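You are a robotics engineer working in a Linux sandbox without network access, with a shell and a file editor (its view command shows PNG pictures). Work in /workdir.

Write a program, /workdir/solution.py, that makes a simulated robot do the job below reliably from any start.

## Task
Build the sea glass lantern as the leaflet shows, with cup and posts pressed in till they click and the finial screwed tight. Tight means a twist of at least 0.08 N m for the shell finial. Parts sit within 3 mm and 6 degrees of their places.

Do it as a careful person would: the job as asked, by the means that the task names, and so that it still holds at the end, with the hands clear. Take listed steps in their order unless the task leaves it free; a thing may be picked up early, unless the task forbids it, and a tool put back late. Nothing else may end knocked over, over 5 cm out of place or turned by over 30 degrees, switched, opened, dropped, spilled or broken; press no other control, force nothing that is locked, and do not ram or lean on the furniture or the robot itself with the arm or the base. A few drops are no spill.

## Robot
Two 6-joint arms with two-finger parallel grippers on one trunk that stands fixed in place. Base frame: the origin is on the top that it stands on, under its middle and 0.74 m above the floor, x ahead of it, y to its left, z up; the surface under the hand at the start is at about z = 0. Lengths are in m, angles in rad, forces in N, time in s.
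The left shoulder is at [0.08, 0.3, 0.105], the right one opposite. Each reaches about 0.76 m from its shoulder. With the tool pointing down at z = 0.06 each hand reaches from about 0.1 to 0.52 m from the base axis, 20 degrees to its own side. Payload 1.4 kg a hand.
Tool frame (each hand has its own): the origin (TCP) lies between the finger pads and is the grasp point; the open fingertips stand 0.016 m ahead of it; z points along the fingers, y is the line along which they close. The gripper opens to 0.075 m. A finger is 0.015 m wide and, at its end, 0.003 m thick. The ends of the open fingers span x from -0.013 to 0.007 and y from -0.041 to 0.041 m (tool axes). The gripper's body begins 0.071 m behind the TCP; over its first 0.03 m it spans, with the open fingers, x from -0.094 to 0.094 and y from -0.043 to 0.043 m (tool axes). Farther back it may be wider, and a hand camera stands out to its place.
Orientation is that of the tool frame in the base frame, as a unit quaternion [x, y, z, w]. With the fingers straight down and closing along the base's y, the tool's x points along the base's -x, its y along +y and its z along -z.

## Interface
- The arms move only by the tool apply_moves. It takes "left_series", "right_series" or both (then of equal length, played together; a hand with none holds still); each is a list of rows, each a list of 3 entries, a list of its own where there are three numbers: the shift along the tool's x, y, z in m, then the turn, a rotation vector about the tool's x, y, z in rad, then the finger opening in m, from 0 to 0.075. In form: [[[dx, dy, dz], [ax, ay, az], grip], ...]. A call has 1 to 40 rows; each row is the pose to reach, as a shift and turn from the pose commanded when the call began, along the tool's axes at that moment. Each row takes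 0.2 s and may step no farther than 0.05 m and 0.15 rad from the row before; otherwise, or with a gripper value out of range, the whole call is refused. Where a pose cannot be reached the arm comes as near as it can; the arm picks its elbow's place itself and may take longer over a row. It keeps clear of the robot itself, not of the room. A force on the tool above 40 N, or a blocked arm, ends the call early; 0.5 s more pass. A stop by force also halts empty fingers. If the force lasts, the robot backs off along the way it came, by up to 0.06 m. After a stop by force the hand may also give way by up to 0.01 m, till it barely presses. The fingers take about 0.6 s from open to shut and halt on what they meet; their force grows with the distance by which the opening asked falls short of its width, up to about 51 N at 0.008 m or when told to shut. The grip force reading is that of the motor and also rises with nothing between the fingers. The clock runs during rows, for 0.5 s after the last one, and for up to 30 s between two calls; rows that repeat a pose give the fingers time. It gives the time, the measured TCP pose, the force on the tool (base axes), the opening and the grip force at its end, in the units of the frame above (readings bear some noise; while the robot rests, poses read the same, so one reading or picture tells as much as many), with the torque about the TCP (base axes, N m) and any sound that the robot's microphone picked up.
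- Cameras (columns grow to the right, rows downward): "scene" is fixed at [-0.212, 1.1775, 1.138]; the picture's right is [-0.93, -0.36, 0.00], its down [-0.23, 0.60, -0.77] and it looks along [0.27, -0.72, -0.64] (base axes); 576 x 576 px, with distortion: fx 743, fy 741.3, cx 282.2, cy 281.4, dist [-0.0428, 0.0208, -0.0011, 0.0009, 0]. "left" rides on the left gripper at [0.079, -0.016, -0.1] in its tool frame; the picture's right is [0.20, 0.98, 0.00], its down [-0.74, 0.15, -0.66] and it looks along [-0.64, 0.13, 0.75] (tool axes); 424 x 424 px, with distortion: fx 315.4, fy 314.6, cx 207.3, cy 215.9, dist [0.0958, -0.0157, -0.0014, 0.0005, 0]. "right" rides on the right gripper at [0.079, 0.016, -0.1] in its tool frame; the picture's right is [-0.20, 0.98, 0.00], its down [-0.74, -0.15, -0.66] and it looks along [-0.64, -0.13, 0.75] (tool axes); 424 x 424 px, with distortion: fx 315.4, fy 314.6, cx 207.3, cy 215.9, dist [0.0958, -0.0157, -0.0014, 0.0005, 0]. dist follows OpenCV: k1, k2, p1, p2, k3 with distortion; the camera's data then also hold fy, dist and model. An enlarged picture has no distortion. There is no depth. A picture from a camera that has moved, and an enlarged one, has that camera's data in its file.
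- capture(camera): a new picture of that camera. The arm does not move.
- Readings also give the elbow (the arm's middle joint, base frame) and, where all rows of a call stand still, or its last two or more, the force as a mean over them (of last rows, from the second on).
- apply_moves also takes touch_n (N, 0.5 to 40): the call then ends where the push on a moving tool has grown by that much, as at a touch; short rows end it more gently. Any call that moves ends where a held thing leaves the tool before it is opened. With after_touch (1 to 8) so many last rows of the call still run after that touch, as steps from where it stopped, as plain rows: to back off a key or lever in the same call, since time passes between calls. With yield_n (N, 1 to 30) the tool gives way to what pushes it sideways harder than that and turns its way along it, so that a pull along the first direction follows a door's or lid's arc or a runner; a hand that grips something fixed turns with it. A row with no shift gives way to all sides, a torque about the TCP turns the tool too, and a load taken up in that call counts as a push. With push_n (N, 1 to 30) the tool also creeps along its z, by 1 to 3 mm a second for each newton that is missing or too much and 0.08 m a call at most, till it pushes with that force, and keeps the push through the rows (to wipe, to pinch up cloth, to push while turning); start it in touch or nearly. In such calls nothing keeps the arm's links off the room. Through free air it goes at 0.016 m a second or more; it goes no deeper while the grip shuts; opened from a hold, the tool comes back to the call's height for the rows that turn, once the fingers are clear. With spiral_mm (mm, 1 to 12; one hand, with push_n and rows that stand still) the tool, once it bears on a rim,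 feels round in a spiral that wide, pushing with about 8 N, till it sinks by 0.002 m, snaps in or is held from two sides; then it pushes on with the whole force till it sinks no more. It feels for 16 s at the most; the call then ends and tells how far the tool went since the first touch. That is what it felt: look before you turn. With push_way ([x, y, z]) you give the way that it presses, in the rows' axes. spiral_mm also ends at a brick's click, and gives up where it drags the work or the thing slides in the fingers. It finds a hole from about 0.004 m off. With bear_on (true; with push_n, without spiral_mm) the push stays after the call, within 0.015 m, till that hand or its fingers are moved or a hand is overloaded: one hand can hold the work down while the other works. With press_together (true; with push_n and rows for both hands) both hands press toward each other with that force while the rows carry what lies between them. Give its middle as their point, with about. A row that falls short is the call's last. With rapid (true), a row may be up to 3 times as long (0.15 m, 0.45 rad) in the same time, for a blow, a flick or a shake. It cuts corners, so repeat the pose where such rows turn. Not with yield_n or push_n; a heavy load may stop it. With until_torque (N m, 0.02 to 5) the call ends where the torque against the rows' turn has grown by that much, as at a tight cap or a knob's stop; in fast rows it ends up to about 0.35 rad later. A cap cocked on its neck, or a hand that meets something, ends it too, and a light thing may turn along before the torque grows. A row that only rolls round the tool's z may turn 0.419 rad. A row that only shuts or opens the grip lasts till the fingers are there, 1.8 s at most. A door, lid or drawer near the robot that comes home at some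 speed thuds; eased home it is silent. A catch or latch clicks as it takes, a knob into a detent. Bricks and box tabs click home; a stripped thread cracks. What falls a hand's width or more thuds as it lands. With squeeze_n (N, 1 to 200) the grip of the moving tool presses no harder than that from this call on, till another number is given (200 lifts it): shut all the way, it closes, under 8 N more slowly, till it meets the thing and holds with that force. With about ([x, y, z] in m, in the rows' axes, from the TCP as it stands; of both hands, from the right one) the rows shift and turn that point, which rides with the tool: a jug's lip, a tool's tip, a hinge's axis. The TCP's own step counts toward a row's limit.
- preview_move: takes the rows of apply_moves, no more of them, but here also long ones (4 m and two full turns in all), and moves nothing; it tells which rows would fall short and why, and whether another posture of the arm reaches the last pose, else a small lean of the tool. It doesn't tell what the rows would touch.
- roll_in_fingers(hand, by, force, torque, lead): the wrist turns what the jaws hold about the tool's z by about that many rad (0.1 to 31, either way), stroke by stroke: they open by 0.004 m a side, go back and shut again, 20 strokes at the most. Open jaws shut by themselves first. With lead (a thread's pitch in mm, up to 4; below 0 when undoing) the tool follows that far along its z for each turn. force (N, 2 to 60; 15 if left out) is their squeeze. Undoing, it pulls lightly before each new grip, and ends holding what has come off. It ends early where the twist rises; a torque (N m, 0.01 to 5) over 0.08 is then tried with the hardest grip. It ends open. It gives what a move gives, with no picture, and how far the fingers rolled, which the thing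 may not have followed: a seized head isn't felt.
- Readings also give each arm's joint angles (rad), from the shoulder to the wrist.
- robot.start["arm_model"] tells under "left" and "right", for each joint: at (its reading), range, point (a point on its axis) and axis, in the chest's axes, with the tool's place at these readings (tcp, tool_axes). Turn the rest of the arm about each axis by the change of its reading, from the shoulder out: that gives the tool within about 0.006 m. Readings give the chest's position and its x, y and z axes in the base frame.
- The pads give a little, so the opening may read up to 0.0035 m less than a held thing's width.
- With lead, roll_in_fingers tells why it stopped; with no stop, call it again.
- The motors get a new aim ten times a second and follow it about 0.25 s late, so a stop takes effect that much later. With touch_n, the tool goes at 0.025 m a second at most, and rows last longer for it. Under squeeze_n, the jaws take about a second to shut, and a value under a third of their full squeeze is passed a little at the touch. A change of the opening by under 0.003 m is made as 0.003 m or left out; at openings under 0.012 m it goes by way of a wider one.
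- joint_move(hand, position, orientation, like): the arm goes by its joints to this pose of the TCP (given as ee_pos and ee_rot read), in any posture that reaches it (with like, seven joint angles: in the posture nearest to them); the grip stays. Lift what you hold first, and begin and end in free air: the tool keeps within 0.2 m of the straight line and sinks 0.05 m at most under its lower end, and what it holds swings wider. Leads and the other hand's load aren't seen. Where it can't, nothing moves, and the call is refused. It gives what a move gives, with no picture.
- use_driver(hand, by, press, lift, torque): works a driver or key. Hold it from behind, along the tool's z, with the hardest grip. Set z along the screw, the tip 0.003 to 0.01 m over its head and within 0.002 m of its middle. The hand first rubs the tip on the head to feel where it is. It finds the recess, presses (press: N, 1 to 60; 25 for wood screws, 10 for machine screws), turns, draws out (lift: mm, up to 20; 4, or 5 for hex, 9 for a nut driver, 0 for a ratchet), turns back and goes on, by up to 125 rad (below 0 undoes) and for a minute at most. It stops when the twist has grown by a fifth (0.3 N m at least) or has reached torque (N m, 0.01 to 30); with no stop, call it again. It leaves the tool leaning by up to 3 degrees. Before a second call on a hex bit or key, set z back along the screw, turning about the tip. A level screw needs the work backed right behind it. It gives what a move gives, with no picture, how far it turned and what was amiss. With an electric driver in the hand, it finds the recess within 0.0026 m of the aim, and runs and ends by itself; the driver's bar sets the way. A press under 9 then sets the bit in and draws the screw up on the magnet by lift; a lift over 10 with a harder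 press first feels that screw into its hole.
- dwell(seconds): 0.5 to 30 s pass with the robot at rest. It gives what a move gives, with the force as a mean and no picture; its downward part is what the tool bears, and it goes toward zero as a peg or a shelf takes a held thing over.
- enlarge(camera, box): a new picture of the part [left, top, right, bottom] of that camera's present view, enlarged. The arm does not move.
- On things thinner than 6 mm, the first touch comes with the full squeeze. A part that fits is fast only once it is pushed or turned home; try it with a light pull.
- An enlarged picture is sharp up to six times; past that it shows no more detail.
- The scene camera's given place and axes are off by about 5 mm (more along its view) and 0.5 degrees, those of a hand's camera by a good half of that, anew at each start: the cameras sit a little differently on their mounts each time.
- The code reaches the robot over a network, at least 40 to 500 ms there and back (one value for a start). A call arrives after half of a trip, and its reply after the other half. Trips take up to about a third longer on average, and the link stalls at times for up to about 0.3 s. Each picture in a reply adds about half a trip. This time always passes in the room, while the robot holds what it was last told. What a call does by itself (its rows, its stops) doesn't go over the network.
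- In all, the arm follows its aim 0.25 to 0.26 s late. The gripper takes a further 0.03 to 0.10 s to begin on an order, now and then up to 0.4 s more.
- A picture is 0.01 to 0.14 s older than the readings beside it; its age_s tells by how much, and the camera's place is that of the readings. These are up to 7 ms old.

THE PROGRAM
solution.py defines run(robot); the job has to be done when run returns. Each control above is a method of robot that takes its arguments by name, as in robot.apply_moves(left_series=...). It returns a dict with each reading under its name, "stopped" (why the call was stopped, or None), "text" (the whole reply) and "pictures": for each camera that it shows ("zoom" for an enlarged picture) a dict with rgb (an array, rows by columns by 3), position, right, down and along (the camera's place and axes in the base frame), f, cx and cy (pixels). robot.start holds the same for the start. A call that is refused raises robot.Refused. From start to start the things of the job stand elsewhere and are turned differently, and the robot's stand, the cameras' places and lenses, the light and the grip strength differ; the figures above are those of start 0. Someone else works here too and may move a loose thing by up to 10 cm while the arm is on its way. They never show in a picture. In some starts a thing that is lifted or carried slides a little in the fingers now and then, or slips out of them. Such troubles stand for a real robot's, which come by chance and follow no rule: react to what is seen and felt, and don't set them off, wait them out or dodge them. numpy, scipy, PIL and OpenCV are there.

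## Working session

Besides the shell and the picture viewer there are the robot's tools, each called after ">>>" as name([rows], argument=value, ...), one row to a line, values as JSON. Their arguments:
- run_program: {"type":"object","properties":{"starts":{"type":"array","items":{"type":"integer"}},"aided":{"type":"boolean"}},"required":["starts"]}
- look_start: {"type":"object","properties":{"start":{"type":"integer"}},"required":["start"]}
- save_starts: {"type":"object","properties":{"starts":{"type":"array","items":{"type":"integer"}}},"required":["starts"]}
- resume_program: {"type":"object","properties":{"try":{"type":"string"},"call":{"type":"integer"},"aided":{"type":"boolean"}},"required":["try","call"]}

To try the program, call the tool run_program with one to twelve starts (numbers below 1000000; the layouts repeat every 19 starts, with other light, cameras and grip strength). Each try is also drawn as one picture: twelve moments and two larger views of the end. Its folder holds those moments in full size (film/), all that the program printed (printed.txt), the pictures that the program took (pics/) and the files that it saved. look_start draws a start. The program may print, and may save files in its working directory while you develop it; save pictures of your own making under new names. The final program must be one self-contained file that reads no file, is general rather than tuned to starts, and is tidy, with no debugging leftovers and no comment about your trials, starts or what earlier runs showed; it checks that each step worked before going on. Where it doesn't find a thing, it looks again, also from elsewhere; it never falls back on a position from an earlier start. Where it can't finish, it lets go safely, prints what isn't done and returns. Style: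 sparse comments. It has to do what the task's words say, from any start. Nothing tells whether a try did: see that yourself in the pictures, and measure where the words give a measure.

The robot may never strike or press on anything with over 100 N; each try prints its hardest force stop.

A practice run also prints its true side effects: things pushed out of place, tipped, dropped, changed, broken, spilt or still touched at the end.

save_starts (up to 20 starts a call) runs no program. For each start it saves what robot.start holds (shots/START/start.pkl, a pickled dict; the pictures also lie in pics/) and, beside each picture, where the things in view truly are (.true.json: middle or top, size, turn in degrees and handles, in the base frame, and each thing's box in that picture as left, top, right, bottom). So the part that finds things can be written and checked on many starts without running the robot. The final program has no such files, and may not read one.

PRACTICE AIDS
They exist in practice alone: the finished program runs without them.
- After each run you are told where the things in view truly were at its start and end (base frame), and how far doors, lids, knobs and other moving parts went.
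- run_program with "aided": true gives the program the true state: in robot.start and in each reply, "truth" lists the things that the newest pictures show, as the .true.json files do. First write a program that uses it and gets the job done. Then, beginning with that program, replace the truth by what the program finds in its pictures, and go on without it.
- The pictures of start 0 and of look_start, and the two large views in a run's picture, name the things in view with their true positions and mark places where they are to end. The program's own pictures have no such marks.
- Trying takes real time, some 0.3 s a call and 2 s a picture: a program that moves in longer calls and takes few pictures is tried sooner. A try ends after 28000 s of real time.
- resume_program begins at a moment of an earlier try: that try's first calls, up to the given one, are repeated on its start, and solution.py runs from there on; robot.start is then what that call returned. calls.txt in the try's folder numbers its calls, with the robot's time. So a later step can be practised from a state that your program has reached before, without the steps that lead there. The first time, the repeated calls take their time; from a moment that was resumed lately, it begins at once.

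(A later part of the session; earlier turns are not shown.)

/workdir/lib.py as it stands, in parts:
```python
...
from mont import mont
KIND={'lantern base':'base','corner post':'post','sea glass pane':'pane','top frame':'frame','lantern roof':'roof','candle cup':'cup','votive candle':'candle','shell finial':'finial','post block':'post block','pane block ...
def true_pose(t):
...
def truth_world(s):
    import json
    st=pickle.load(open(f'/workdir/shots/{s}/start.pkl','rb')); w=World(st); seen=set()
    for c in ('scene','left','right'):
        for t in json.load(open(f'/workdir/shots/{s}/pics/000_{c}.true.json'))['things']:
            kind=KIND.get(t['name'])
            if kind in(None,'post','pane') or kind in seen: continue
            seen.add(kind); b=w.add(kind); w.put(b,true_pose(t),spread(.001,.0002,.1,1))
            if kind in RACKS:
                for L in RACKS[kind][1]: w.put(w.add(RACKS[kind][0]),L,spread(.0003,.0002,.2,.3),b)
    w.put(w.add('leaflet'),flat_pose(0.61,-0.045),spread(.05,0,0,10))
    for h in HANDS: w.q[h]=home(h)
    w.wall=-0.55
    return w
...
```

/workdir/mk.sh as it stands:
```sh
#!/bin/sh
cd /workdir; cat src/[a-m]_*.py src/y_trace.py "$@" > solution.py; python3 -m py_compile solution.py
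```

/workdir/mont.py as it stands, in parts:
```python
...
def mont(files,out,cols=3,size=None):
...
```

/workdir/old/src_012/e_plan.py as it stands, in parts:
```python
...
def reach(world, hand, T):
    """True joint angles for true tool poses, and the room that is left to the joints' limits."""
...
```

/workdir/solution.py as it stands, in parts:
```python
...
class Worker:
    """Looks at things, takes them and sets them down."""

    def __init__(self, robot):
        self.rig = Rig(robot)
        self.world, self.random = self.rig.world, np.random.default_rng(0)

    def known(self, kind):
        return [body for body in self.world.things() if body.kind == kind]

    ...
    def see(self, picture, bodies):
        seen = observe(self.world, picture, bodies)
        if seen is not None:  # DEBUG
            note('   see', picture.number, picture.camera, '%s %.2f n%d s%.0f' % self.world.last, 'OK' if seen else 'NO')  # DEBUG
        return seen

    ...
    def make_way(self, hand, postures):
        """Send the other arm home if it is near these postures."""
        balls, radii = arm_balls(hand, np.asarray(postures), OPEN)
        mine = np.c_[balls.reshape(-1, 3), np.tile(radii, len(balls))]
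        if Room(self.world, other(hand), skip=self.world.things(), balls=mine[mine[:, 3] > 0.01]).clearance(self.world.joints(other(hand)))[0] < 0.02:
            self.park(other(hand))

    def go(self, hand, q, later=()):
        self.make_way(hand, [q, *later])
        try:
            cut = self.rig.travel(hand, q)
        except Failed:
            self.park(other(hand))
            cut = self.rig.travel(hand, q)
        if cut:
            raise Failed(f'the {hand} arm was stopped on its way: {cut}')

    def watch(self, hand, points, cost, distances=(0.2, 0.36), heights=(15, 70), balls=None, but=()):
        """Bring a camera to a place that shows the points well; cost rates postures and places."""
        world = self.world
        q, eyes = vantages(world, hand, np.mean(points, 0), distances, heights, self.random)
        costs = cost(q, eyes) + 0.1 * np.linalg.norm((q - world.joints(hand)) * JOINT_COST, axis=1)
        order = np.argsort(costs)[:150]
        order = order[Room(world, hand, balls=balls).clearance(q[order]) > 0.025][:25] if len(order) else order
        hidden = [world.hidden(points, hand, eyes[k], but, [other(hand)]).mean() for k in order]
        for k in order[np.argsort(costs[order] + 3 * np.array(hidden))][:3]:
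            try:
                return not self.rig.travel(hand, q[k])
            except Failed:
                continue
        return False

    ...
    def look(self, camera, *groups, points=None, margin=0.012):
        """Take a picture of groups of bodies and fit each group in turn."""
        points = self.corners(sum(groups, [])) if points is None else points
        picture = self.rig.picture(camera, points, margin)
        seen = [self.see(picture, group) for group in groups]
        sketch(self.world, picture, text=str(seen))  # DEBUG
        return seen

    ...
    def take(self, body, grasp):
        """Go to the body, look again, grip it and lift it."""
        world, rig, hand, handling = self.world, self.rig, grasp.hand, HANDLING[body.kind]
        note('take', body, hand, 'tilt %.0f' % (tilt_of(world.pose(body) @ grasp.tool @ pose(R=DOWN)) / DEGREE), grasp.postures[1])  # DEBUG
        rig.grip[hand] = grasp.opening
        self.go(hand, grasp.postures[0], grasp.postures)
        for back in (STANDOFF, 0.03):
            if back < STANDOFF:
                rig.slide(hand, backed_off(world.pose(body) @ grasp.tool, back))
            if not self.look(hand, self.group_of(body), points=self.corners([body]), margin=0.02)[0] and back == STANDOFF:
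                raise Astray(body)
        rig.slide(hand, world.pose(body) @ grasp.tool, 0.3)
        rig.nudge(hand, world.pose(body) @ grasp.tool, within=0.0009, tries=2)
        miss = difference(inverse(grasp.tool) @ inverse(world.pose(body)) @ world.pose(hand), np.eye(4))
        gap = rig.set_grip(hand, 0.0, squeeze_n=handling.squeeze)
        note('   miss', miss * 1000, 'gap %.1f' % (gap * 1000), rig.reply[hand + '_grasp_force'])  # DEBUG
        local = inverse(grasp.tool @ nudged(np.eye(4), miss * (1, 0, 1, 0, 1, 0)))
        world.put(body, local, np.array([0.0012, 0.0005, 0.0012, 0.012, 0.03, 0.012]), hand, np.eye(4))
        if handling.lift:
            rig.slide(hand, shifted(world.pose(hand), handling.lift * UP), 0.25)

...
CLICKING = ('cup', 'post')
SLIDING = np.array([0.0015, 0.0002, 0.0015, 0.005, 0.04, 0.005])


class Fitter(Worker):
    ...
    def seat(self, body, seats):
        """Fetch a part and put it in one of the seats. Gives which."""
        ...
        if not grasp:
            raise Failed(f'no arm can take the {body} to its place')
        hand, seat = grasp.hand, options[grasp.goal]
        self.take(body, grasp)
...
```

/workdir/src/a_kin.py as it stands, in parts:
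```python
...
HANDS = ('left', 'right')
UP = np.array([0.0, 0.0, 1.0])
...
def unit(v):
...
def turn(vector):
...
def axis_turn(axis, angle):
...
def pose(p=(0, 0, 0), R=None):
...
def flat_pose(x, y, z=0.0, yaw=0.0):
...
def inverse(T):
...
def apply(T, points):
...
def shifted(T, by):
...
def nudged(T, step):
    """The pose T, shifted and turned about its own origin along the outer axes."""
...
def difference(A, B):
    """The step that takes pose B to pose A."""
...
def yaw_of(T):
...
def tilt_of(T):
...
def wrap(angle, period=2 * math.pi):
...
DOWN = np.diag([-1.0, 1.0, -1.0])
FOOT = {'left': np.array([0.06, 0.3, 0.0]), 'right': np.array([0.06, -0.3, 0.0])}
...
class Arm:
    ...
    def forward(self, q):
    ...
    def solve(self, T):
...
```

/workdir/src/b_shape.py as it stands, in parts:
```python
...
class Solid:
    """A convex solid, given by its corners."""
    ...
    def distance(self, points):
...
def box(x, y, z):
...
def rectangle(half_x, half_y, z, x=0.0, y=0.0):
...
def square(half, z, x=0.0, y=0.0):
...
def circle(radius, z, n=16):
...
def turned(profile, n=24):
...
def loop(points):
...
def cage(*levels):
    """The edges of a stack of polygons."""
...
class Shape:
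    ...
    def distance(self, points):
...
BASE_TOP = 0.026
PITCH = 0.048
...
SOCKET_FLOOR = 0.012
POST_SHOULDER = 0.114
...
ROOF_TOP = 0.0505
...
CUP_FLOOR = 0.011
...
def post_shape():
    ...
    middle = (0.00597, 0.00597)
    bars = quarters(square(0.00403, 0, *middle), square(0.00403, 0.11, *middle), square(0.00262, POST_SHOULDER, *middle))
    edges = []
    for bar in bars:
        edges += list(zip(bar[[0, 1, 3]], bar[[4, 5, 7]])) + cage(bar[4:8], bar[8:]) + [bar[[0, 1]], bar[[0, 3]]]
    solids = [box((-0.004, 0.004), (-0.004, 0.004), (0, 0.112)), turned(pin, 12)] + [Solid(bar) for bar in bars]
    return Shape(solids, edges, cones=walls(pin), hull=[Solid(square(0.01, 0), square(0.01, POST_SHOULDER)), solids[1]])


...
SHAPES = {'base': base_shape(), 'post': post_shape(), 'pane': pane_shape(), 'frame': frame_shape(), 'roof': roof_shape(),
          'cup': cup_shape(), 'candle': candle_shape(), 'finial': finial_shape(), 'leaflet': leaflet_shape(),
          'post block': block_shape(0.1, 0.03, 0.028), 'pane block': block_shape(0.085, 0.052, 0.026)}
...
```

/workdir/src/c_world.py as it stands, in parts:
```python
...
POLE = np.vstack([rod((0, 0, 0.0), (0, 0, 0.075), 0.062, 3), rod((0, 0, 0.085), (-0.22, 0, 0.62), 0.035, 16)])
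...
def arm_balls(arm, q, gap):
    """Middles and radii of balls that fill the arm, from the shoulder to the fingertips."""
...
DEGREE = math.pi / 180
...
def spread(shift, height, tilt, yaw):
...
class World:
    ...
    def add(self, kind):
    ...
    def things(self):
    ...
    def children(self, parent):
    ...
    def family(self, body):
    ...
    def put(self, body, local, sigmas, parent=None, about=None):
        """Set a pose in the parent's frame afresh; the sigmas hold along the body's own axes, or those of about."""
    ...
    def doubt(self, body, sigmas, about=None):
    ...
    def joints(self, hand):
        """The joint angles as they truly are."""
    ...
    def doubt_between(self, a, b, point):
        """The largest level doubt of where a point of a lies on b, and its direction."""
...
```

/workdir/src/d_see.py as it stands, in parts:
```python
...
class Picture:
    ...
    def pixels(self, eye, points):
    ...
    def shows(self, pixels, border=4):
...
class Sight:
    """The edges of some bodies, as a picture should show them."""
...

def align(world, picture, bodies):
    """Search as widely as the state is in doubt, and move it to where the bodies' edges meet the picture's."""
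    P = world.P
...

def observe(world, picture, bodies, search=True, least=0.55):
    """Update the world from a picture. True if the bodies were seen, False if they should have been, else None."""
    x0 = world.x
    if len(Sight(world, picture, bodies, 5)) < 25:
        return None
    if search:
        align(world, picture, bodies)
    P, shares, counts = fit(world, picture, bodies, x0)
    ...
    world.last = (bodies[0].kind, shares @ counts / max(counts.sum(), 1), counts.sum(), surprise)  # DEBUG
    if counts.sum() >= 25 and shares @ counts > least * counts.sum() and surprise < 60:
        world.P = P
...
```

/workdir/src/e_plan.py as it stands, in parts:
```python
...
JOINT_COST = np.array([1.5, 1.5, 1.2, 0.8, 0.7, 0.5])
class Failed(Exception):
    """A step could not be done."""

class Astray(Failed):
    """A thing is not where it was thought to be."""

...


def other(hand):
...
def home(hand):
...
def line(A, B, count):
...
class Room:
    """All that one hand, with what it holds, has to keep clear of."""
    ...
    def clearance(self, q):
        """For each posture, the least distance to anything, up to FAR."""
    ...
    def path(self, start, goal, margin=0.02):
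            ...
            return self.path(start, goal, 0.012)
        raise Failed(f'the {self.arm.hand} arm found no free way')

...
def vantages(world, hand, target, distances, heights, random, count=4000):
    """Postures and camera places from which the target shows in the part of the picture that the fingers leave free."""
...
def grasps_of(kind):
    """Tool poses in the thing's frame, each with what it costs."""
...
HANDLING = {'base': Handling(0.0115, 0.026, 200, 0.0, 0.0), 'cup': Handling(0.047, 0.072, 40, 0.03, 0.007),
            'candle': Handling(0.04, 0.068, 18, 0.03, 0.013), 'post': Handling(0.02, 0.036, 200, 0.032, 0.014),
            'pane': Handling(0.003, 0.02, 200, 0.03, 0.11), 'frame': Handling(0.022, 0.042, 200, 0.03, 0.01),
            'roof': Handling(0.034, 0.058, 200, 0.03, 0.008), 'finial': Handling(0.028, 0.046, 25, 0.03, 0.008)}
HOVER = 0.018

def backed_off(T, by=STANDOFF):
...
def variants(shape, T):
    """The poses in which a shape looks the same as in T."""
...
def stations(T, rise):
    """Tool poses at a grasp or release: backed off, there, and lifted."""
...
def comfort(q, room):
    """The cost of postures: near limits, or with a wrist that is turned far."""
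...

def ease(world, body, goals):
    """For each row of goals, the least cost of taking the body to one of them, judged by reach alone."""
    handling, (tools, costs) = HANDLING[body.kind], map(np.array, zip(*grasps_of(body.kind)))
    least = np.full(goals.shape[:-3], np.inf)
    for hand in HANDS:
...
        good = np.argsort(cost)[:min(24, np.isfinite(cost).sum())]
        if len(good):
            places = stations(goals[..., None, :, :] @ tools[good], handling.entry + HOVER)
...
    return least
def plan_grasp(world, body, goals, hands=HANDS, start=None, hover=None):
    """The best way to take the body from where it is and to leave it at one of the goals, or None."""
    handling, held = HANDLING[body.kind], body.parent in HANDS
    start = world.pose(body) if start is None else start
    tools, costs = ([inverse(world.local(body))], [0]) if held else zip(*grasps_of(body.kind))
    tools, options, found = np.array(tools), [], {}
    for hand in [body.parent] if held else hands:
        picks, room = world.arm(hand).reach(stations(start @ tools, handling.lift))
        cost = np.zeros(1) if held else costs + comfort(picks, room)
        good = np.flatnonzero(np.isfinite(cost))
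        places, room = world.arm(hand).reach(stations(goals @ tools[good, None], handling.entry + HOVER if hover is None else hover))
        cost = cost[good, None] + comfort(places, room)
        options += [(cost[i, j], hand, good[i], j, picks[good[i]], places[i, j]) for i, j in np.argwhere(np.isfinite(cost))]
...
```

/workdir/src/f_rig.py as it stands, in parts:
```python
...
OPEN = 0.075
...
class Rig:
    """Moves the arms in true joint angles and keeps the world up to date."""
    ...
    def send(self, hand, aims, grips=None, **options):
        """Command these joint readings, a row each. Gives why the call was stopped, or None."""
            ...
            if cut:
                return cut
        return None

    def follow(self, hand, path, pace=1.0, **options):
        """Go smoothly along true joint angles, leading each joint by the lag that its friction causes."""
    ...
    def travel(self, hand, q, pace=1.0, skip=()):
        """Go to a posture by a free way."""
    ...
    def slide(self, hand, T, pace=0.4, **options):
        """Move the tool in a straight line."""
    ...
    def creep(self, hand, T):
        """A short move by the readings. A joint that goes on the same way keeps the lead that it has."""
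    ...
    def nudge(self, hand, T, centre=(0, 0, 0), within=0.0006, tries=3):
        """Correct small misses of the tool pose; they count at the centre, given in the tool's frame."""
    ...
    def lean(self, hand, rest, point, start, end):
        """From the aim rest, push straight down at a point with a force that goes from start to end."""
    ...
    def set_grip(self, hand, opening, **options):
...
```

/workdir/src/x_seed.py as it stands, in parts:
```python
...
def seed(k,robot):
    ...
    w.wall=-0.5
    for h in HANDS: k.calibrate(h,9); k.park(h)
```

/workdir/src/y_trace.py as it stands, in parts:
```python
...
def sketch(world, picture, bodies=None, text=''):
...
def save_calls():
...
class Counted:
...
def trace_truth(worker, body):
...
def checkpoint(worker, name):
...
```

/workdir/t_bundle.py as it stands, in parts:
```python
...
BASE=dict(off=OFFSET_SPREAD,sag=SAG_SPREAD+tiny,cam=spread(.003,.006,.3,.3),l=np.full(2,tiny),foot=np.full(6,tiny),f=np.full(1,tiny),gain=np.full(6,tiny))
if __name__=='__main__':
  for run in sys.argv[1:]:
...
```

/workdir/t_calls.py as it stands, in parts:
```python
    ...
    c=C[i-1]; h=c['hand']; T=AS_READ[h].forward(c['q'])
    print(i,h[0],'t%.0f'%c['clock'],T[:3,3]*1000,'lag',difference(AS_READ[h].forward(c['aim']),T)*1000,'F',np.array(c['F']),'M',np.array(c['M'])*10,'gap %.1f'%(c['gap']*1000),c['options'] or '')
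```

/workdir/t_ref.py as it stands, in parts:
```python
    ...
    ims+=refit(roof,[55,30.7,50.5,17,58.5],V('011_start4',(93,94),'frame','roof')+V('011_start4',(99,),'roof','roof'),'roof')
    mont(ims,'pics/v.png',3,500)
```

```bash
cd /workdir && python3 - <<'EOF'
def sub(f,a,b,n=1):
    s=open(f).read(); assert s.count(a)>=1,(f,a); s=s.replace(a,b) if n==0 else s.replace(a,b,n); open(f,'w').write(s)
f='src/b_shape.py'
sub(f,"square(0.00403, 0, *middle)","square(0.00403, BASE_TOP - SOCKET_FLOOR, *middle)")
sub(f,"""    edges = []
    for bar in bars:
        edges += list(zip(bar[[0, 1, 3]], bar[[4, 5, 7]])) + cage(bar[4:8], bar[8:]) + [bar[[0, 1]], bar[[0, 3]]]
    solids = [box((-0.004, 0.004), (-0.004, 0.004), (0, 0.112)), turned(pin, 12)] + [Solid(bar) for bar in bars]
""","""    foot = [square(0.01, 0), square(0.01, BASE_TOP - SOCKET_FLOOR)]
    edges = loop(foot[0]) + list(zip(*foot))
    for bar in bars:
        edges += list(zip(bar[[0, 1, 3]], bar[[4, 5, 7]])) + cage(bar[4:8], bar[8:])
    solids = [box((-0.004, 0.004), (-0.004, 0.004), (0, 0.112)), turned(pin, 12), Solid(*foot)] + [Solid(bar) for bar in bars]
""")
f='src/d_see.py'
sub(f,"def observe(world, picture, bodies, search=True, least=0.55):","def observe(world, picture, bodies, least=0.7, fewest=25):")
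sub(f,"if len(Sight(world, picture, bodies, 5)) < 25:","if len(Sight(world, picture, bodies, 5)) < fewest:")
sub(f,"    if search:\n        align(world, picture, bodies)","    align(world, picture, bodies)")
sub(f,"if counts.sum() >= 25 and","if counts.sum() >= 0.8 * fewest and")
f='src/e_plan.py'
sub(f,"def ease(world, body, goals):\n    \"\"\"For each row of goals, the least cost of taking the body to one of them, judged by reach alone.\"\"\"\n    handling, (tools, costs) = HANDLING[body.kind], map(np.array, zip(*grasps_of(body.kind)))",
 "def ease(world, kind, start, goals):\n    \"\"\"For each row of goals, the least cost of taking a thing from start to one of them, judged by reach alone.\"\"\"\n    handling, (tools, costs) = HANDLING[kind], GRASPS[kind]")
sub(f,"cost = costs + comfort(*world.arm(hand).reach(stations(world.pose(body) @ tools, handling.lift)))","cost = costs + comfort(*world.arm(hand).reach(stations(start @ tools, handling.lift))) + grounded(start @ tools, handling)")
sub(f,"""            places = stations(goals[..., None, :, :] @ tools[good], handling.entry + HOVER)
            least = np.minimum(least, (cost[good] + comfort(*world.arm(hand).reach(places))).min((-1, -2)))""",
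"""            places = goals[..., None, :, :] @ tools[good]
            cost = cost[good] + comfort(*world.arm(hand).reach(stations(places, handling.entry + HOVER))) + grounded(places, handling)
            least = np.minimum(least, cost.min((-1, -2)))""")
sub(f,"def ease(","""def grounded(tools, handling):
    \"\"\"No cost, or an endless one where the fingers, the palm or the camera would meet the table.\"\"\"
    corners = np.array([(0.0, handling.opening / 2, 0.012), (-0.094, 0.043, -0.06), (0.1, 0.02, -0.09)])
    lowest = apply(tools, np.vstack([corners, corners * (1, -1, 1)]))[..., 2].min(-1)
    return np.where(lowest > 0, 0, np.inf)


def ease(""")
sub(f,"HOVER = 0.018","GRASPS = {kind: [np.array(column) for column in zip(*grasps_of(kind))] for kind in HANDLING}\nHOVER = 0.018")
sub(f,"""    tools, costs = ([inverse(world.local(body))], [0]) if held else zip(*grasps_of(body.kind))
    tools, options, found = np.array(tools), [], {}""","""    tools, costs = (inverse(world.local(body))[None], 0) if held else GRASPS[body.kind]
    options, found = [], {}""")
sub(f,"cost = np.zeros(1) if held else costs + comfort(picks, room)","cost = np.zeros(1) if held else costs + comfort(picks, room) + grounded(start @ tools, handling)")
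sub(f,"cost = cost[good, None] + comfort(places, room)","cost = cost[good, None] + comfort(places, room) + grounded(goals @ tools[good, None], handling)")
f='src/f_rig.py'
sub(f,"""            if cut:
                return cut
        return None""","""            for body in self.world.children(hand):
                if self.grip[hand] == 0 and self.world.gap[hand] < max(HANDLING[body.kind].width - 0.007, 0.0008):
                    raise Astray(body)
            if cut:
                return cut
        return None""")
EOF
cat > src/h_work.py <<'EOF'


# ---------------------------------------------------------------- handling things

LANDMARKS = ('base', 'roof', 'frame', 'pane block', 'post block')
BUMPED = spread(0.008, 0, 0, 5)
SET_DOWN = spread(0.003, 0.0003, 0.3, 3)


def rests_of(kind):
    """The poses in which a thing can rest on the table."""
    lying = {'post': 0.01, 'candle': 0.02, 'finial': 0.014}
    middle = SHAPES[kind].middle[2]
    return [np.eye(4)] + ([pose((-middle, 0, lying[kind]), axis_turn(1, math.pi / 2))] if kind in lying else [])


class Worker:
    """Looks at things, takes them and sets them down."""

    def __init__(self, robot):
        self.rig = Rig(robot)
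        self.world, self.random = self.rig.world, np.random.default_rng(0)

    def known(self, kind):
        return [body for body in self.world.things() if body.kind == kind]

    def corners(self, bodies):
        return np.vstack([apply(self.world.pose(body), body.shape.corners) for body in bodies])

    def see(self, picture, bodies, least=0.7, fewest=25):
        """Fit a group of bodies to a picture; one that stands on the table may have been shifted a little."""
        world, root = self.world, bodies[0]
        seen = observe(world, picture, bodies, least, fewest)
        if seen is not None:  # DEBUG
            note('   see', picture.number, picture.camera, '%s %.2f n%d s%.0f' % world.last, 'OK' if seen else 'NO')  # DEBUG
        if seen is False and root.parent is None:
            P = world.P.copy()
            world.doubt(root, BUMPED, flat_pose(*world.pose(root)[:3, 3]))
            seen = bool(observe(world, picture, bodies, 0.83, 110))
            world.P = world.P if seen else P
            note('   again', '%s %.2f n%d s%.0f' % world.last, seen)  # DEBUG
        return seen

    def see_landmarks(self, picture):
        for kind in LANDMARKS:
            for body in self.known(kind):
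                if body.parent is None:
                    self.see(picture, self.world.family(body), 0.8, 110)

    def look(self, camera, *groups, points=None, margin=0.012):
        """Take a picture of groups of bodies and fit each group in turn."""
        points = self.corners(sum(groups, [])) if points is None else points
        picture = self.rig.picture(camera, points, margin)
        seen = [self.see(picture, group) for group in groups]
        sketch(self.world, picture, text=str(seen))  # DEBUG
        return seen

    def group_of(self, body):
        return self.world.family(body.parent if isinstance(body.parent, Body) else body)

    def in_view(self, camera, points, but):
        eye, lens = self.world.pose(self.world.cameras[camera]), self.rig.lenses[camera]
        ahead = apply(inverse(eye), points)[:, 2] > 0.05
        return (ahead & lens.shows(lens.pixels(eye, points), 10) & ~self.world.hidden(points, camera, eye[:3, 3], but)).mean()

    def park(self, hand):
        self.rig.travel(hand, home(hand))

    def swept(self, hand, postures):
        """Balls that fill the arm in all these postures."""
        balls, radii = arm_balls(self.world.arm(hand), np.asarray(postures), OPEN)
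        balls = np.c_[balls.reshape(-1, 3), np.tile(radii, len(balls))]
        return balls[balls[:, 3] > 0.005]

    def make_way(self, hand, postures):
        """Send the other arm home if it is near these postures."""
        room = Room(self.world, other(hand), skip=self.world.things(), balls=self.swept(hand, postures))
        if room.clearance(self.world.joints(other(hand)))[0] < 0.015:
            self.park(other(hand))

    def go(self, hand, q, later=()):
        self.make_way(hand, [q, *later])
        try:
            cut = self.rig.travel(hand, q)
        except NoWay:
            self.park(other(hand))
            cut = self.rig.travel(hand, q)
        if cut:
            raise Failed(f'the {hand} arm was stopped on its way')

    def watch(self, hand, points, cost, distances=(0.2, 0.36), heights=(15, 70), balls=None, but=()):
        """Bring a camera to a place that shows the points well; cost rates postures and places."""
        world = self.world
        q, eyes = vantages(world, hand, np.mean(points, 0), distances, heights, self.random)
        costs = cost(q, eyes) + 0.1 * np.linalg.norm((q - world.joints(hand)) * JOINT_COST, axis=1)
        order = np.argsort(costs)[:200]
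        order = order[Room(world, hand, balls=balls).clearance(q[order]) > 0.025][:30] if len(order) else order
        hidden = [world.hidden(points, hand, eyes[k], but, [other(hand)]).mean() for k in order]
        for k in order[np.argsort(costs[order] + 3 * np.array(hidden))][:3]:
            try:
                return not self.rig.travel(hand, q[k])
            except NoWay:
                continue
        return False

    def calibrate(self, hand, views):
        """Look at the large things from widely different postures, which shows the arm's errors."""
        world, visited = self.world, [self.world.joints(hand)]
        for k in range(views):
            near = sorted((body for kind in LANDMARKS[:3] for body in self.known(kind)),
                          key=lambda body: (body.kind != 'base', np.linalg.norm(world.pose(body)[:3, 3] - FOOT[hand])))
            body = near[k % 3 == 2 and len(near) > 1]

            def sameness(q, eyes):
                return 2 * np.linalg.norm(eyes - world.pose(body)[:3, 3], axis=1) - np.linalg.norm(q[:, None] - visited, axis=2).min(1)

            if self.watch(hand, self.corners([body]), sameness, (0.22, 0.42), (30, 85), but=[body]):
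                visited.append(world.joints(hand))
                before = world.pose(hand)  # DEBUG
                picture = self.rig.picture(hand)
                self.see_landmarks(picture)
                note('calibrate', hand, difference(world.pose(hand), before) * 1000)  # DEBUG
                sketch(world, picture)  # DEBUG

    def take(self, body, grasp):
        """Go to the body, look again, grip it and lift it."""
        world, rig, hand, handling = self.world, self.rig, grasp.hand, HANDLING[body.kind]
        note('take', body, hand, 'tilt %.0f' % (tilt_of(world.pose(body) @ grasp.tool @ pose(R=DOWN)) / DEGREE), grasp.postures[1])  # DEBUG
        rig.grip[hand] = grasp.opening
        self.go(hand, grasp.postures[0], grasp.postures)
        if not self.look(hand, self.group_of(body), points=self.corners([body]), margin=0.03)[0]:
            raise Astray(body)
        rig.slide(hand, backed_off(world.pose(body) @ grasp.tool, 0.03))
        self.look(hand, self.group_of(body), points=self.corners([body]), margin=0.02)
        rig.slide(hand, world.pose(body) @ grasp.tool, 0.3)
        rig.nudge(hand, world.pose(body) @ grasp.tool, within=0.0009, tries=2)
        miss = difference(inverse(grasp.tool) @ inverse(world.pose(body)) @ world.pose(hand), np.eye(4))
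        gap = rig.set_grip(hand, 0.0, squeeze_n=handling.squeeze)
        note('   miss', miss * 1000, 'gap %.1f' % (gap * 1000), rig.reply[hand + '_grasp_force'])  # DEBUG
        if not max(handling.width - 0.005, 0.001) < gap < handling.width + 0.005:
            self.withdraw(hand, grasp.opening)
            raise Astray(body)
        local = inverse(grasp.tool @ nudged(np.eye(4), miss * (1, 0, 1, 0, 1, 0)))
        world.put(body, local, np.array([0.0012, 0.0005, 0.0012, 0.012, 0.03, 0.012]), hand, np.eye(4))
        if handling.lift:
            rig.slide(hand, shifted(world.pose(hand), handling.lift * UP), 0.25)

    def withdraw(self, hand, opening):
        self.rig.set_grip(hand, opening)
        self.rig.slide(hand, backed_off(self.world.pose(hand)))

    def release(self, body, parent, local, sigmas):
        hand = body.parent
        self.world.put(body, local, sigmas, parent, flat_pose(*local[:3, 3]))
        self.withdraw(hand, HANDLING[body.kind].opening)

    def free_spots(self, body):
        """Poses at which the body could rest on the table, clear of all else, the nearest first."""
        world, here = self.world, self.world.pose(body)[:3, 3] * (1, 1, 0)
        spots = np.vstack([apply(world.pose(body), body.shape.middle) * (1, 1, 0),
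                           list(itertools.product(np.arange(0.14, 0.46, 0.04), np.arange(-0.38, 0.39, 0.04), [0]))])
        gaps = np.min([thing.shape.distance(apply(inverse(world.pose(thing)), spots + 0.01 * UP))
                       for thing in world.things() if thing is not body]
                      + [np.linalg.norm(spots - FOOT[hand], axis=1) - 0.12 for hand in HANDS], 0)
        spots = spots[gaps > body.shape.radius + 0.02]
        chosen = []
        for spot in spots[np.argsort(np.linalg.norm(spots - here, axis=1))]:
            if all(np.linalg.norm(spot - taken) > 0.11 for taken in chosen):
                chosen.append(spot)
        return np.array([flat_pose(*spot, yaw) @ rest for spot in chosen[:6] for rest in rests_of(body.kind)
                         for yaw in np.arange(8) * math.pi / 4]).reshape(-1, 4, 4)

    def set_down(self, body, rest):
        """Put a held body on the table."""
        world, rig, hand = self.world, self.rig, body.parent
        tool = rest @ inverse(world.local(body))
        self.go(hand, world.arm(hand).solve(shifted(tool, 0.03 * UP)))
        world.doubt(body, SLIDING, np.eye(4))
        self.look(hand, [body])
        tool = rest @ inverse(world.local(body))
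        rig.slide(hand, shifted(tool, 0.003 * UP), 0.25)
        rig.creep(hand, shifted(tool, -0.002 * UP))
        self.release(body, None, rest, SET_DOWN)
        if not self.look(hand, [body], margin=0.03)[0]:
            raise Astray(body)

    def relay(self, body, goals):
        """Lay the body down anew, in a pose from which it can be taken to one of the goals."""
        world, rests = self.world, self.free_spots(body)
        first = ease(world, body.kind, world.pose(body), variants(body.shape, rests))
        costs = np.array([cost + ease(world, body.kind, rest, goals) if cost < np.inf else cost for cost, rest in zip(first, rests)])
        costs += np.linalg.norm(rests[:, :2, 3] - world.pose(body)[:2, 3], axis=1)
        for k in np.argsort(costs)[:min(12, np.isfinite(costs).sum())]:
            options = variants(body.shape, rests[k])
            grasp = plan_grasp(world, body, goals, start=rests[k]) and plan_grasp(world, body, options)
            if grasp:
                note('relay', body, rests[k][:3, 3], rests[k][:3, 2])  # DEBUG
                if body.parent not in HANDS:
                    self.take(body, grasp)
                return self.set_down(body, options[grasp.goal])
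        raise Failed(f'no arm can take the {body} to its place')
EOF
cat > src/i_build.py <<'EOF'


# ---------------------------------------------------------------- putting parts in their places

# For each kind, the part that bears it and its places on that part.
SEATS = {'cup': ('base', flat_pose(0, 0, BASE_TOP)[None]), 'candle': ('cup', flat_pose(0, 0, CUP_FLOOR)[None]),
         'post': ('base', pose(square(PITCH, SOCKET_FLOOR))),
         'pane': ('base', np.array([flat_pose(0, 0, 0, k * math.pi / 2) @ flat_pose(0, PITCH, BASE_TOP) for k in (0, 2, 1, 3)])),
         'frame': ('base', flat_pose(0, 0, SOCKET_FLOOR + POST_SHOULDER)[None]), 'roof': ('frame', flat_pose(0, 0, 0.004)[None]),
         'finial': ('roof', flat_pose(0, 0, ROOF_TOP)[None])}
Seat = collections.namedtuple('Seat', 'host local')
CLICKING = ('cup', 'post')


def seats_on_base(kind):
    host, seats = SEATS[kind]
    return seats if host == 'base' else seats_on_base(host)[0] @ seats


class Fitter(Worker):
    """Puts parts on the base."""

    @property
    def base(self):
        return self.known('base')[0]

    def stands(self):
        """Poses for the base from which the arms reach all seats, the best first."""
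        world, now = self.world, self.world.pose(self.base)
        steps = [(0.0, 0.0)] + [r * p[:2] for r in (0.022, 0.045, 0.07, 0.1) for p in circle(1, 0, 12)]
        stands, costs = [now], [-0.25]
        for step, slack in itertools.product(steps, (-0.15, 0, 0.15)):
            x, y = now[:2, 3] + step
            by = wrap(math.atan2(y - FOOT['right'][1], x - FOOT['right'][0]) + math.pi / 4 + slack - yaw_of(now), math.pi / 2)
            stands.append(flat_pose(x, y, 0, yaw_of(now) + by))
            costs.append(0.3 * abs(by) + 4 * np.linalg.norm(step))
        stands, costs = np.array(stands), np.array(costs)
        for kind in ('post', 'pane', 'frame', 'roof'):
            some = self.known(kind)[::3]
            for body in some:
                goals = variants(body.shape, stands[:, None] @ seats_on_base(kind))
                costs += ease(world, kind, world.pose(body), goals).max(1) / len(some)
        rest = [body for body in world.things() if body not in world.family(self.base) and body.parent is None]
        around = np.vstack([apply(world.pose(body), body.shape.skin) for body in rest] + [POLE[:1, :3] + circle(0.065, 0)]
                           + [FOOT[hand] + rectangle(x, 0.04, 0) for hand in HANDS for x in (0.03, 0.05)]) * (1, 1, 0) + 0.012 * UP
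        for k in np.flatnonzero(np.isfinite(costs))[1:]:
            gaps = self.base.shape.distance(apply(inverse(line(now, stands[k], 8)), around)).min(1)
            costs[k] += np.inf if gaps[1:].min() < min(0.008, gaps[0]) else 20 * max(0.035 - gaps[-1], 0)
        return [stands[k] for k in np.argsort(costs) if np.isfinite(costs[k])]

    def place_base(self):
        """Slide and turn the base till all its seats are in good reach."""
        world, rig, base = self.world, self.rig, self.base
        for _ in range(4):
            now = world.pose(base)
            for stand in self.stands()[:10]:
                if np.allclose(stand, now):
                    return
                grasp = plan_grasp(world, base, stand[None], hover=0.0)
                if grasp:
                    break
            else:
                raise Failed('there is no place for the base from which its seats are in reach')
            note('base from', now[:2, 3] * 1000, 'by', difference(stand, now) * 1000)  # DEBUG
            self.take(base, grasp)
            hand, grip, arm = grasp.hand, inverse(world.local(base)), world.arm(grasp.hand)
            rig.follow(hand, arm.solve(line(world.pose(base), shifted(stand, world.pose(base)[2, 3] * UP), 12)[1:] @ grip), 0.25)
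            lag = np.clip(arm.solve(stand @ grip) - world.joints(hand), -0.06, 0.06)
            rig.send(hand, np.linspace(rig.aim[hand], rig.aim[hand] + lag, 5)[1:])
            rig.send(hand, np.linspace(rig.aim[hand], world.q[hand], 4)[1:])
            T = world.pose(base)
            self.release(base, None, flat_pose(*T[:2, 3], 0, yaw_of(T)), spread(0.006, 0.0002, 0.1, 5))
            if not self.look(hand, world.family(base))[0]:
                raise Astray(base)
            note('base missed by', difference(world.pose(base), stand) * 1000)  # DEBUG

    def place(self, seat):
        return self.world.pose(seat.host) @ seat.local

    def offset(self, body, seat):
        return difference(self.world.pose(body), self.place(seat))

    def over(self, body, seat, rise):
        """The tool pose that holds the body that far above its seat."""
        return shifted(self.place(seat), rise * UP) @ inverse(self.world.local(body))

    def meeting(self, body, seat):
        """Points on the foot of a held body, and where they are to enter."""
        foot = body.shape.corners[body.shape.corners[:, 2] < 0.012]
        mouth = shifted(self.place(seat), HANDLING[body.kind].entry * UP)
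        return np.vstack([apply(self.world.pose(body), foot), apply(mouth, foot)])

    def sight_in(self, body, seat, margin=0.025):
        """Look at a held body together with its seat, with every camera that has them in view."""
        world, hand, points = self.world, body.parent, self.meeting(body, seat)
        for camera in (hand, 'scene', other(hand)):
            if camera == hand or self.in_view(camera, points, [body, seat.host]) > 0.5:
                seen = self.look(camera, world.family(self.base), [body], points=points, margin=margin if camera == hand else 0.03)
                note('   sight', camera, seen, self.offset(body, seat) * 1000, '+-%.2f' % (1000 * world.doubt_between(body, seat.host, points.mean(0))[0]))  # DEBUG
                if camera == hand and not seen[1]:
                    raise Astray(body)

    def call_observer(self, body, seat):
        """Bring the other hand's camera to where it looks across the direction that is most in doubt."""
        world, hand, points = self.world, body.parent, self.meeting(body, seat)
        middle = points.mean(0)
        doubtful = world.doubt_between(body, seat.host, middle)[1]
        tools = [self.over(body, seat, 0), backed_off(self.over(body, seat, 0)), world.pose(hand)]

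        def cost(q, eyes):
            return 2 * (unit(eyes - middle) @ doubtful) ** 2 + 3 * np.linalg.norm(eyes - middle, axis=1)

        self.watch(other(hand), points, cost, (0.16, 0.4), (15, 55), self.swept(hand, world.arm(hand).solve(np.array(tools))), [body, seat.host])

    def enter(self, body, seat):
        """Lower a held body from above its seat till it has slipped in."""
        world, rig, hand, entry = self.world, self.rig, body.parent, HANDLING[body.kind].entry
        depth = 0.022 if body.kind == 'pane' else entry
        self.sight_in(body, seat, 0.1)
        for attempt in range(7):
            stray = np.r_[self.random.normal(0, 0.0003 * max(attempt - 1, 0), 2), 0]
            if attempt in (1, 4):
                self.call_observer(body, seat)
            rig.slide(hand, self.over(body, seat, entry + 0.007), 0.2)
            rig.creep(hand, shifted(self.over(body, seat, entry + 0.004), stray))
            self.sight_in(body, seat)
            rig.nudge(hand, shifted(self.over(body, seat, entry + 0.002), stray), world.local(body)[:3, 3])
            note('   before', attempt, self.offset(body, seat) * 1000)  # DEBUG
            for rise in np.linspace(entry - 0.002, entry - depth, int(depth / 0.006) + 2):
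                rig.creep(hand, shifted(self.over(body, seat, rise), stray))
                note('   down to %.1f' % (rise * 1000), self.offset(body, seat) * 1000, rig.reply[hand + '_force'])  # DEBUG
                if self.offset(body, seat)[2] > rise + 0.005:
                    break
            if self.offset(body, seat)[2] < entry - 0.55 * depth:
                return
            rig.slide(hand, self.over(body, seat, entry + 0.01), 0.2)
            world.doubt(body, SLIDING, np.eye(4))
        raise Failed(f'the {body} would not go into its place')

    def press(self, body, seat):
        """Press a held body home, a little harder each time. True if it clicked."""
        rig, hand = self.rig, body.parent
        rest, force = rig.aim[hand], 0
        for more in (10, 17, 24, 31):
            if not {'click', 'snap'} & set(rig.heard):
                rig.lean(hand, rest, self.world.pose(body)[:3, 3], force, more)
                force = more
                note('   press', force, self.offset(body, seat) * 1000, rig.reply[hand + '_force'], rig.heard)  # DEBUG
        rig.lean(hand, rest, self.world.pose(body)[:3, 3], force, 0)
        return bool({'click', 'snap'} & set(rig.heard))

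    def fetch(self, body, places):
        """Take a part and hold it above one of the places on its host. Gives that seat and which place it is."""
        world, host = self.world, self.known(SEATS[body.kind][0])[0]
        options = variants(body.shape, places).reshape(-1, 4, 4)
        grasp = plan_grasp(world, body, world.pose(host) @ options)
        if not grasp:
            self.relay(body, world.pose(host) @ options)
            grasp = plan_grasp(world, body, world.pose(host) @ options)
        if not grasp:
            raise Failed(f'no arm can take the {body} to its place')
        hand, seat = grasp.hand, Seat(host, options[grasp.goal])
        if body.parent not in HANDS:
            self.take(body, grasp)
        hover = world.arm(hand).solve(self.over(body, seat, HANDLING[body.kind].entry + HOVER))
        note('   hover', hover, 'tilt %.0f' % (tilt_of(world.arm(hand).forward(hover) @ pose(R=DOWN)) / DEGREE))  # DEBUG
        self.go(hand, hover)
        world.doubt(body, SLIDING, np.eye(4))
        return seat, grasp.goal * len(places) // len(options)

    def seat(self, body, places):
        """Fetch a part and put it in one of the places. Gives which."""
        world, rig, base = self.world, self.rig, self.base
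        seat, which = self.fetch(body, places)
        hand = body.parent
        rig.heard.clear()
        self.enter(body, seat)
        if body.kind == 'pane':
            for rise in np.linspace(self.offset(body, seat)[2], 0, 5)[1:]:
                rig.slide(hand, self.over(body, seat, rise), 0.2)
                note('   down to %.1f' % (rise * 1000), self.offset(body, seat) * 1000, rig.reply[hand + '_force'])  # DEBUG
        rig.creep(hand, self.over(body, seat, -0.002))
        if body.kind in CLICKING:
            self.press(body, seat)
        note('   seated', self.offset(body, seat) * 1000, rig.reply[hand + '_force'])  # DEBUG
        self.release(body, base, inverse(world.pose(base)) @ self.place(seat), spread(0.001, 0.002, 1.5, 2))
        for camera in (hand, 'scene'):
            self.look(camera, world.family(base), points=self.corners([body]), margin=0.025)
        note('   verify', self.offset(body, seat) * 1000)  # DEBUG
        trace_truth(self, body)  # DEBUG
        return which
EOF
python3 - <<'EOF'
def sub(f,a,b,n=1):
    s=open(f).read(); assert s.count(a)>=1,(f,a); s=s.replace(a,b) if n==0 else s.replace(a,b,n); open(f,'w').write(s)
sub('/workdir/src/h_work.py',"SET_DOWN =","SLIDING = np.array([0.0015, 0.0002, 0.0015, 0.005, 0.04, 0.005])\nSET_DOWN =")
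sub('/workdir/src/e_plan.py',"class Astray(Failed):",'''class NoWay(Failed):
    """An arm cannot get where it should."""


class Astray(Failed):''')
sub('/workdir/src/e_plan.py',"raise Failed(f'the {self.arm.hand} arm found","raise NoWay(f'the {self.arm.hand} arm found")
sub('/workdir/src/e_plan.py',"handling, held = HANDLING[body.kind], body.parent in HANDS\n","handling, held = HANDLING[body.kind], body.parent in HANDS and start is None\n")
sub('/workdir/src/x_seed.py',"k.calibrate(h,9)","k.calibrate(h,6)")
sub('/workdir/src/x_seed.py',"w.put(w.add('leaflet'),flat_pose(0.61,-0.045),spread(.05,0,0,10))\n    w.wall=-0.5","L=[t['centre'] for t in truth if 'leaflet' in t['name']]+[(0.615,-0.045)]; note('leaflet',L)\n    w.put(w.add('leaflet'),flat_pose(*L[0][:2]),spread(.05,0,0,10))\n    w.wall=min(L[0][1]-0.5,-0.5)")
EOF
cat > src/x_two.py <<'EOF'
def run(robot):
    robot=Counted(robot); k=Fitter(robot); w=k.world; rig=k.rig
    try:
        seed(k,robot)
        k.place_base()
        for kind in ('cup','candle','post','pane','frame','roof'):
            free=list(SEATS[kind][1]); 
            for n,b in enumerate(k.known(kind)):
                free.pop(k.seat(b,np.array(free[:2] if kind=='pane' and n==0 else free[:1] if kind=='pane' and n==1 else free)))
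            checkpoint(k,kind)
        b=k.known('finial')[0]; k.last=k.fetch(b,SEATS['finial'][1])[0]; k.sight_in(b,k.last); checkpoint(k,'hover')
    except Failed as e: print('FAILED',e); note('FAILED',e); checkpoint(k,'failed')
    finally: save_calls()
EOF
./mk.sh src/x_seed.py src/x_two.py
cat > t_fin.py <<'EOF'
exec(open('lib.py').read())
note=lambda *a:print('    ',*a)
class Stop(Exception): pass
for s in range(19):
    w=truth_world(s); k=Fitter.__new__(Fitter); k.world=w
    if not k.known('finial') or not k.known('base') or not k.known('roof') or not k.known('frame'): print(s,'missing'); continue
    base=k.base; st=k.stands()[0]; w.put(base,st,spread(0,0,0,0))
    for kind in ('cup','candle','post','pane','frame','roof'):
        for b,L in zip(k.known(kind),seats_on_base(kind)): w.put(b,L,spread(0,0,0,0),base)
    f=k.known('finial')[0]; goals=variants(f.shape,st@seats_on_base('finial'))[0]; t=time.time()
    g=plan_grasp(w,f,goals)
    print(s,w.pose(f)[:2,3],w.pose(f)[:2,2],g and (g.hand,round(tilt_of(g.tool@pose(R=DOWN))/DEGREE),g.postures[1].round(2)),'%.1fs'%(time.time()-t))
    if not g:
        k.take=lambda b,g:print('     take',g.hand,g.postures[1].round(2)); k.set_down=lambda b,r:None
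        try: k.relay(f,goals)
        except Failed as e: print(e)
        print('     %.1fs'%(time.time()-t))
EOF
python3 t_fin.py
```

```text
0 [ 0.4467 -0.1087] [-0.2588 -0.9659] None 0.0s
no arm can take the finial to its place
     0.5s
1 [ 0.3086 -0.454 ] [ 0.2924 -0.9563] None 0.0s
     relay finial [ 0.2844 -0.3556  0.014 ] [0.7071 0.7071 0.    ]
     take right [-0.55  0.09  2.16  0.63 -0.24 -0.69]
     0.4s
2 [ 0.3109 -0.3211] [0.2756 0.9613] ('right', 60, array([ 0.38,  0.41,  1.98,  1.1 , -0.4 ,  0.84])) 0.0s
3 [ 0.3027 -0.2302] [-0.4848  0.8746] None 0.1s
no arm can take the finial to its place
     0.9s
4 [ 0.4727 -0.4869] [0.1045 0.9945] ('right', 65, array([-0.14,  0.71,  1.45,  0.99, -0.44,  1.6 ])) 0.0s
5 missing
6 [ 0.5776 -0.304 ] [-0.5736  0.8192] None 0.0s
no arm can take the finial to its place
     0.6s
7 [ 0.3765 -0.1839] [-0.9336  0.3584] None 0.0s
no arm can take the finial to its place
     0.0s
8 [ 0.1329 -0.1953] [-0.9063  0.4226] ('right', 75, array([ 1.72, -0.33,  2.6 ,  1.02, -0.21,  0.98])) 0.0s
9 [ 0.5812 -0.4781] [0.9903 0.1392] None 0.0s
no arm can take the finial to its place
     0.5s
10 [ 0.2644 -0.2457] [-0.1564  0.9877] ('right', 75, array([ 0.7 ,  0.06,  2.27,  0.95, -0.22,  1.02])) 0.0s
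11 [ 0.1099 -0.2339] [ 0.9613 -0.2756] ('right', 55, array([ 0.12,  0.14,  2.45,  1.14,  0.23, -0.33])) 0.0s
12 [ 0.2828 -0.3564] [ 0.6018 -0.7986] ('right', 75, array([-0.46,  0.35,  1.93,  1.1 ,  0.11, -0.46])) 0.0s
13 [ 0.5483 -0.2852] [ 0.9848 -0.1736] None 0.0s
no arm can take the finial to its place
     0.8s
14 [ 0.5646 -0.3866] [-0.7071  0.7071] None 0.0s
no arm can take the finial to its place
     0.0s
15 [ 0.2781 -0.4481] [-0.6428 -0.766 ] None 0.0s
no arm can take the finial to its place
     0.7s
16 [ 0.1537 -0.3716] [0.9205 0.3907] ('right', 55, array([-0.05,  0.26,  2.3 ,  1.16, -0.25,  0.38])) 0.0s
17 [ 0.1595 -0.4069] [-0.0698  0.9976] None 0.0s
no arm can take the finial to its place
     0.9s
18 [ 0.1247 -0.3096] [0.9205 0.3907] None 0.0s
no arm can take the finial to its place
     1.0s
```

```bash
cd /workdir && grep -l leaflet shots/*/pics/*.true.json | wc -l; cat > t_fin2.py <<'EOF'
exec(open('lib.py').read())
note=lambda *a:None
def built(s):
    w=truth_world(s); k=Fitter.__new__(Fitter); k.world=w
    if not k.known('finial') or not k.known('base') or not k.known('roof') or not k.known('frame'): return None
    base=k.base; st=k.stands()[0]; w.put(base,st,spread(0,0,0,0))
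    for kind in ('cup','candle','post','pane','frame','roof'):
        for b,L in zip(k.known(kind),seats_on_base(kind)): w.put(b,L,spread(0,0,0,0),base)
    return k
if __name__=='__main__':
  for s in range(19):
    k=built(s)
    if not k: continue
    w=k.world; f=k.known('finial')[0]; seat=(w.pose(k.base)@seats_on_base('finial'))[0]
    tools,costs=GRASPS['finial']; H=HANDLING['finial']; tilt=np.array([round(tilt_of(t@pose(R=DOWN))/DEGREE) for t in tools])
    out=[]
    for h in HANDS:
        a=w.arm(h); R=Room(w,h,H.opening,[f],())
        q,room=a.reach(stations(w.pose(f)@tools,0.03)); ok=(room.min(1)>0)&np.isfinite(grounded(w.pose(f)@tools,H))
        ok2=ok.copy(); ok2[ok]=[R.clearance(x).min()>0.0015 for x in q[ok]]
        q,room=a.reach(stations(seat@tools,0.026)); pk=(room.min(1)>0); pk2=pk.copy(); pk2[pk]=[R.clearance(x).min()>0.0015 for x in q[pk]]
        r=lambda m:'%d-%d(%d)'%(tilt[m].min(),tilt[m].max(),m.sum()) if m.any() else '-'
        out.append('%s pick %s %s place %s %s'%(h[0],r(ok),r(ok2),r(pk),r(pk2)))
    print(s,w.pose(k.base)[:2,3].round(2),w.pose(f)[:2,3].round(2),w.pose(f)[:2,2].round(1),*out)
EOF
python3 t_fin2.py
```

```text
6
0 [0.21 0.05] [ 0.45 -0.11] [-0.3 -1. ] l pick 110-130(5) - place 25-95(78) 25-75(60) r pick 55-65(3) - place 25-100(107) 25-75(68)
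1 [ 0.33 -0.1 ] [ 0.31 -0.45] [ 0.3 -1. ] l pick - - place 35-105(101) 35-75(62) r pick 65-130(36) 110-130(5) place 25-95(98) 25-75(73)
2 [ 0.2 -0.1] [ 0.31 -0.32] [0.3 1. ] l pick - - place 30-105(105) 30-75(65) r pick 50-130(45) 60-130(16) place 25-80(40) 25-70(37)
3 [ 0.18 -0.02] [ 0.3  -0.23] [-0.5  0.9] l pick - - place 25-95(95) 25-75(64) r pick 50-115(38) 85-115(8) place 25-95(86) 25-75(64)
4 [ 0.25 -0.06] [ 0.47 -0.49] [0.1 1. ] l pick - - place 30-100(104) 30-75(69) r pick 50-110(22) 65-70(2) place 25-95(81) 25-75(60)
6 [0.25 0.06] [ 0.58 -0.3 ] [-0.6  0.8] l pick - - place 25-95(83) 25-75(62) r pick 50-75(12) - place 30-100(98) 30-75(64)
7 [ 0.18 -0.04] [ 0.38 -0.18] [-0.9  0.4] l pick - - place 25-100(106) 25-75(68) r pick - - place 25-90(71) 25-75(58)
8 [ 0.34 -0.05] [ 0.13 -0.2 ] [-0.9  0.4] l pick 50-85(16) 65-85(5) place 30-105(105) 30-75(67) r pick 50-115(34) 75-110(9) place 25-100(99) 25-75(69)
9 [ 0.28 -0.15] [ 0.58 -0.48] [1.  0.1] l pick - - place 40-105(95) 40-75(55) r pick 115-130(9) - place 25-90(60) 25-70(53)
10 [0.32 0.03] [ 0.26 -0.25] [-0.2  1. ] l pick - - place 25-100(105) 25-75(74) r pick 50-130(45) 75-125(13) place 30-105(105) 30-75(69)
11 [0.33 0.01] [ 0.11 -0.23] [ 1.  -0.3] l pick 95-130(8) - place 25-100(106) 25-75(72) r pick 50-115(34) 55-70(4) place 25-100(99) 25-75(65)
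12 [ 0.33 -0.04] [ 0.28 -0.36] [ 0.6 -0.8] l pick - - place 30-105(105) 30-75(69) r pick 65-130(38) 75-130(14) place 25-100(99) 25-75(69)
13 [0.27 0.02] [ 0.55 -0.29] [ 1.  -0.2] l pick - - place 25-95(94) 25-75(68) r pick 105-130(17) - place 25-100(108) 25-75(74)
14 [ 0.35 -0.05] [ 0.56 -0.39] [-0.7  0.7] l pick - - place 30-105(104) 30-75(66) r pick - - place 25-100(106) 25-75(73)
15 [ 0.32 -0.08] [ 0.28 -0.45] [-0.6 -0.8] l pick - - place 30-105(104) 30-75(66) r pick 50-120(40) 110-120(3) place 25-95(95) 25-75(69)
16 [0.26 0.03] [ 0.15 -0.37] [0.9 0.4] l pick - - place 25-95(97) 25-75(73) r pick 50-130(42) 55-110(13) place 25-100(100) 25-75(69)
17 [ 0.32 -0.1 ] [ 0.16 -0.41] [-0.1  1. ] l pick - - place 35-105(102) 35-75(63) r pick 50-95(17) - place 25-95(92) 25-75(68)
18 [0.32 0.04] [ 0.12 -0.31] [0.9 0.4] l pick - - place 25-100(105) 25-75(74) r pick 50-110(33) - place 30-105(106) 30-75(70)
```

```bash
cd /workdir && grep -h leaflet shots/*/pics/*.true.json | python3 -c "
import sys,json
for l in sys.stdin.read().replace('}{\"time','}\n{\"time').split('\n'):
    if l: print([ (t['centre'],t['size'],t['yaw'],t['tilt']) for t in json.loads(l)['things'] if 'leaflet' in t['name']])"; cat > t_top2.py <<'EOF'
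exec(open('lib.py').read())
ims=[]
for s in map(int,sys.argv[1:]):
    w=truth_world(s); im=np.full((330,420,3),255,np.uint8); P=lambda p:np.round(np.c_[(0.5-p[:,1]),(0.76-p[:,0])]*380).astype(np.int32)
    for b in w.things():
        c=P(apply(w.pose(b),b.shape.corners)); cv2.polylines(im,[cv2.convexHull(c)],True,(0,0,255) if b.kind=='finial' else (90,90,90),1,cv2.LINE_AA)
    for f in list(FOOT.values())+[np.zeros(3)]: cv2.circle(im,tuple(P(f[None])[0]),21,(255,0,0),1)
    cv2.putText(im,str(s),(5,20),0,0.7,(0,0,0),2); ims.append(im)
mont(ims,'pics/v.png',4,420)
EOF
python3 t_top2.py 0 3 6 7 9 13 14 15 17 18 1 4
```

```text
[([0.616, 0.019, 0.133], [0.42, 0.193, 0.265], -90.0, 0)]
[([0.616, 0.019, 0.133], [0.42, 0.193, 0.265], -90.0, 0)]
[([0.616, 0.019, 0.133], [0.42, 0.193, 0.265], -90.0, 0)]
[([0.603, -0.112, 0.133], [0.42, 0.193, 0.265], -88.0, 0)]
[([0.603, -0.112, 0.133], [0.42, 0.193, 0.265], -88.0, 0)]
[([0.603, -0.112, 0.133], [0.42, 0.193, 0.265], -88.0, 0)]
```

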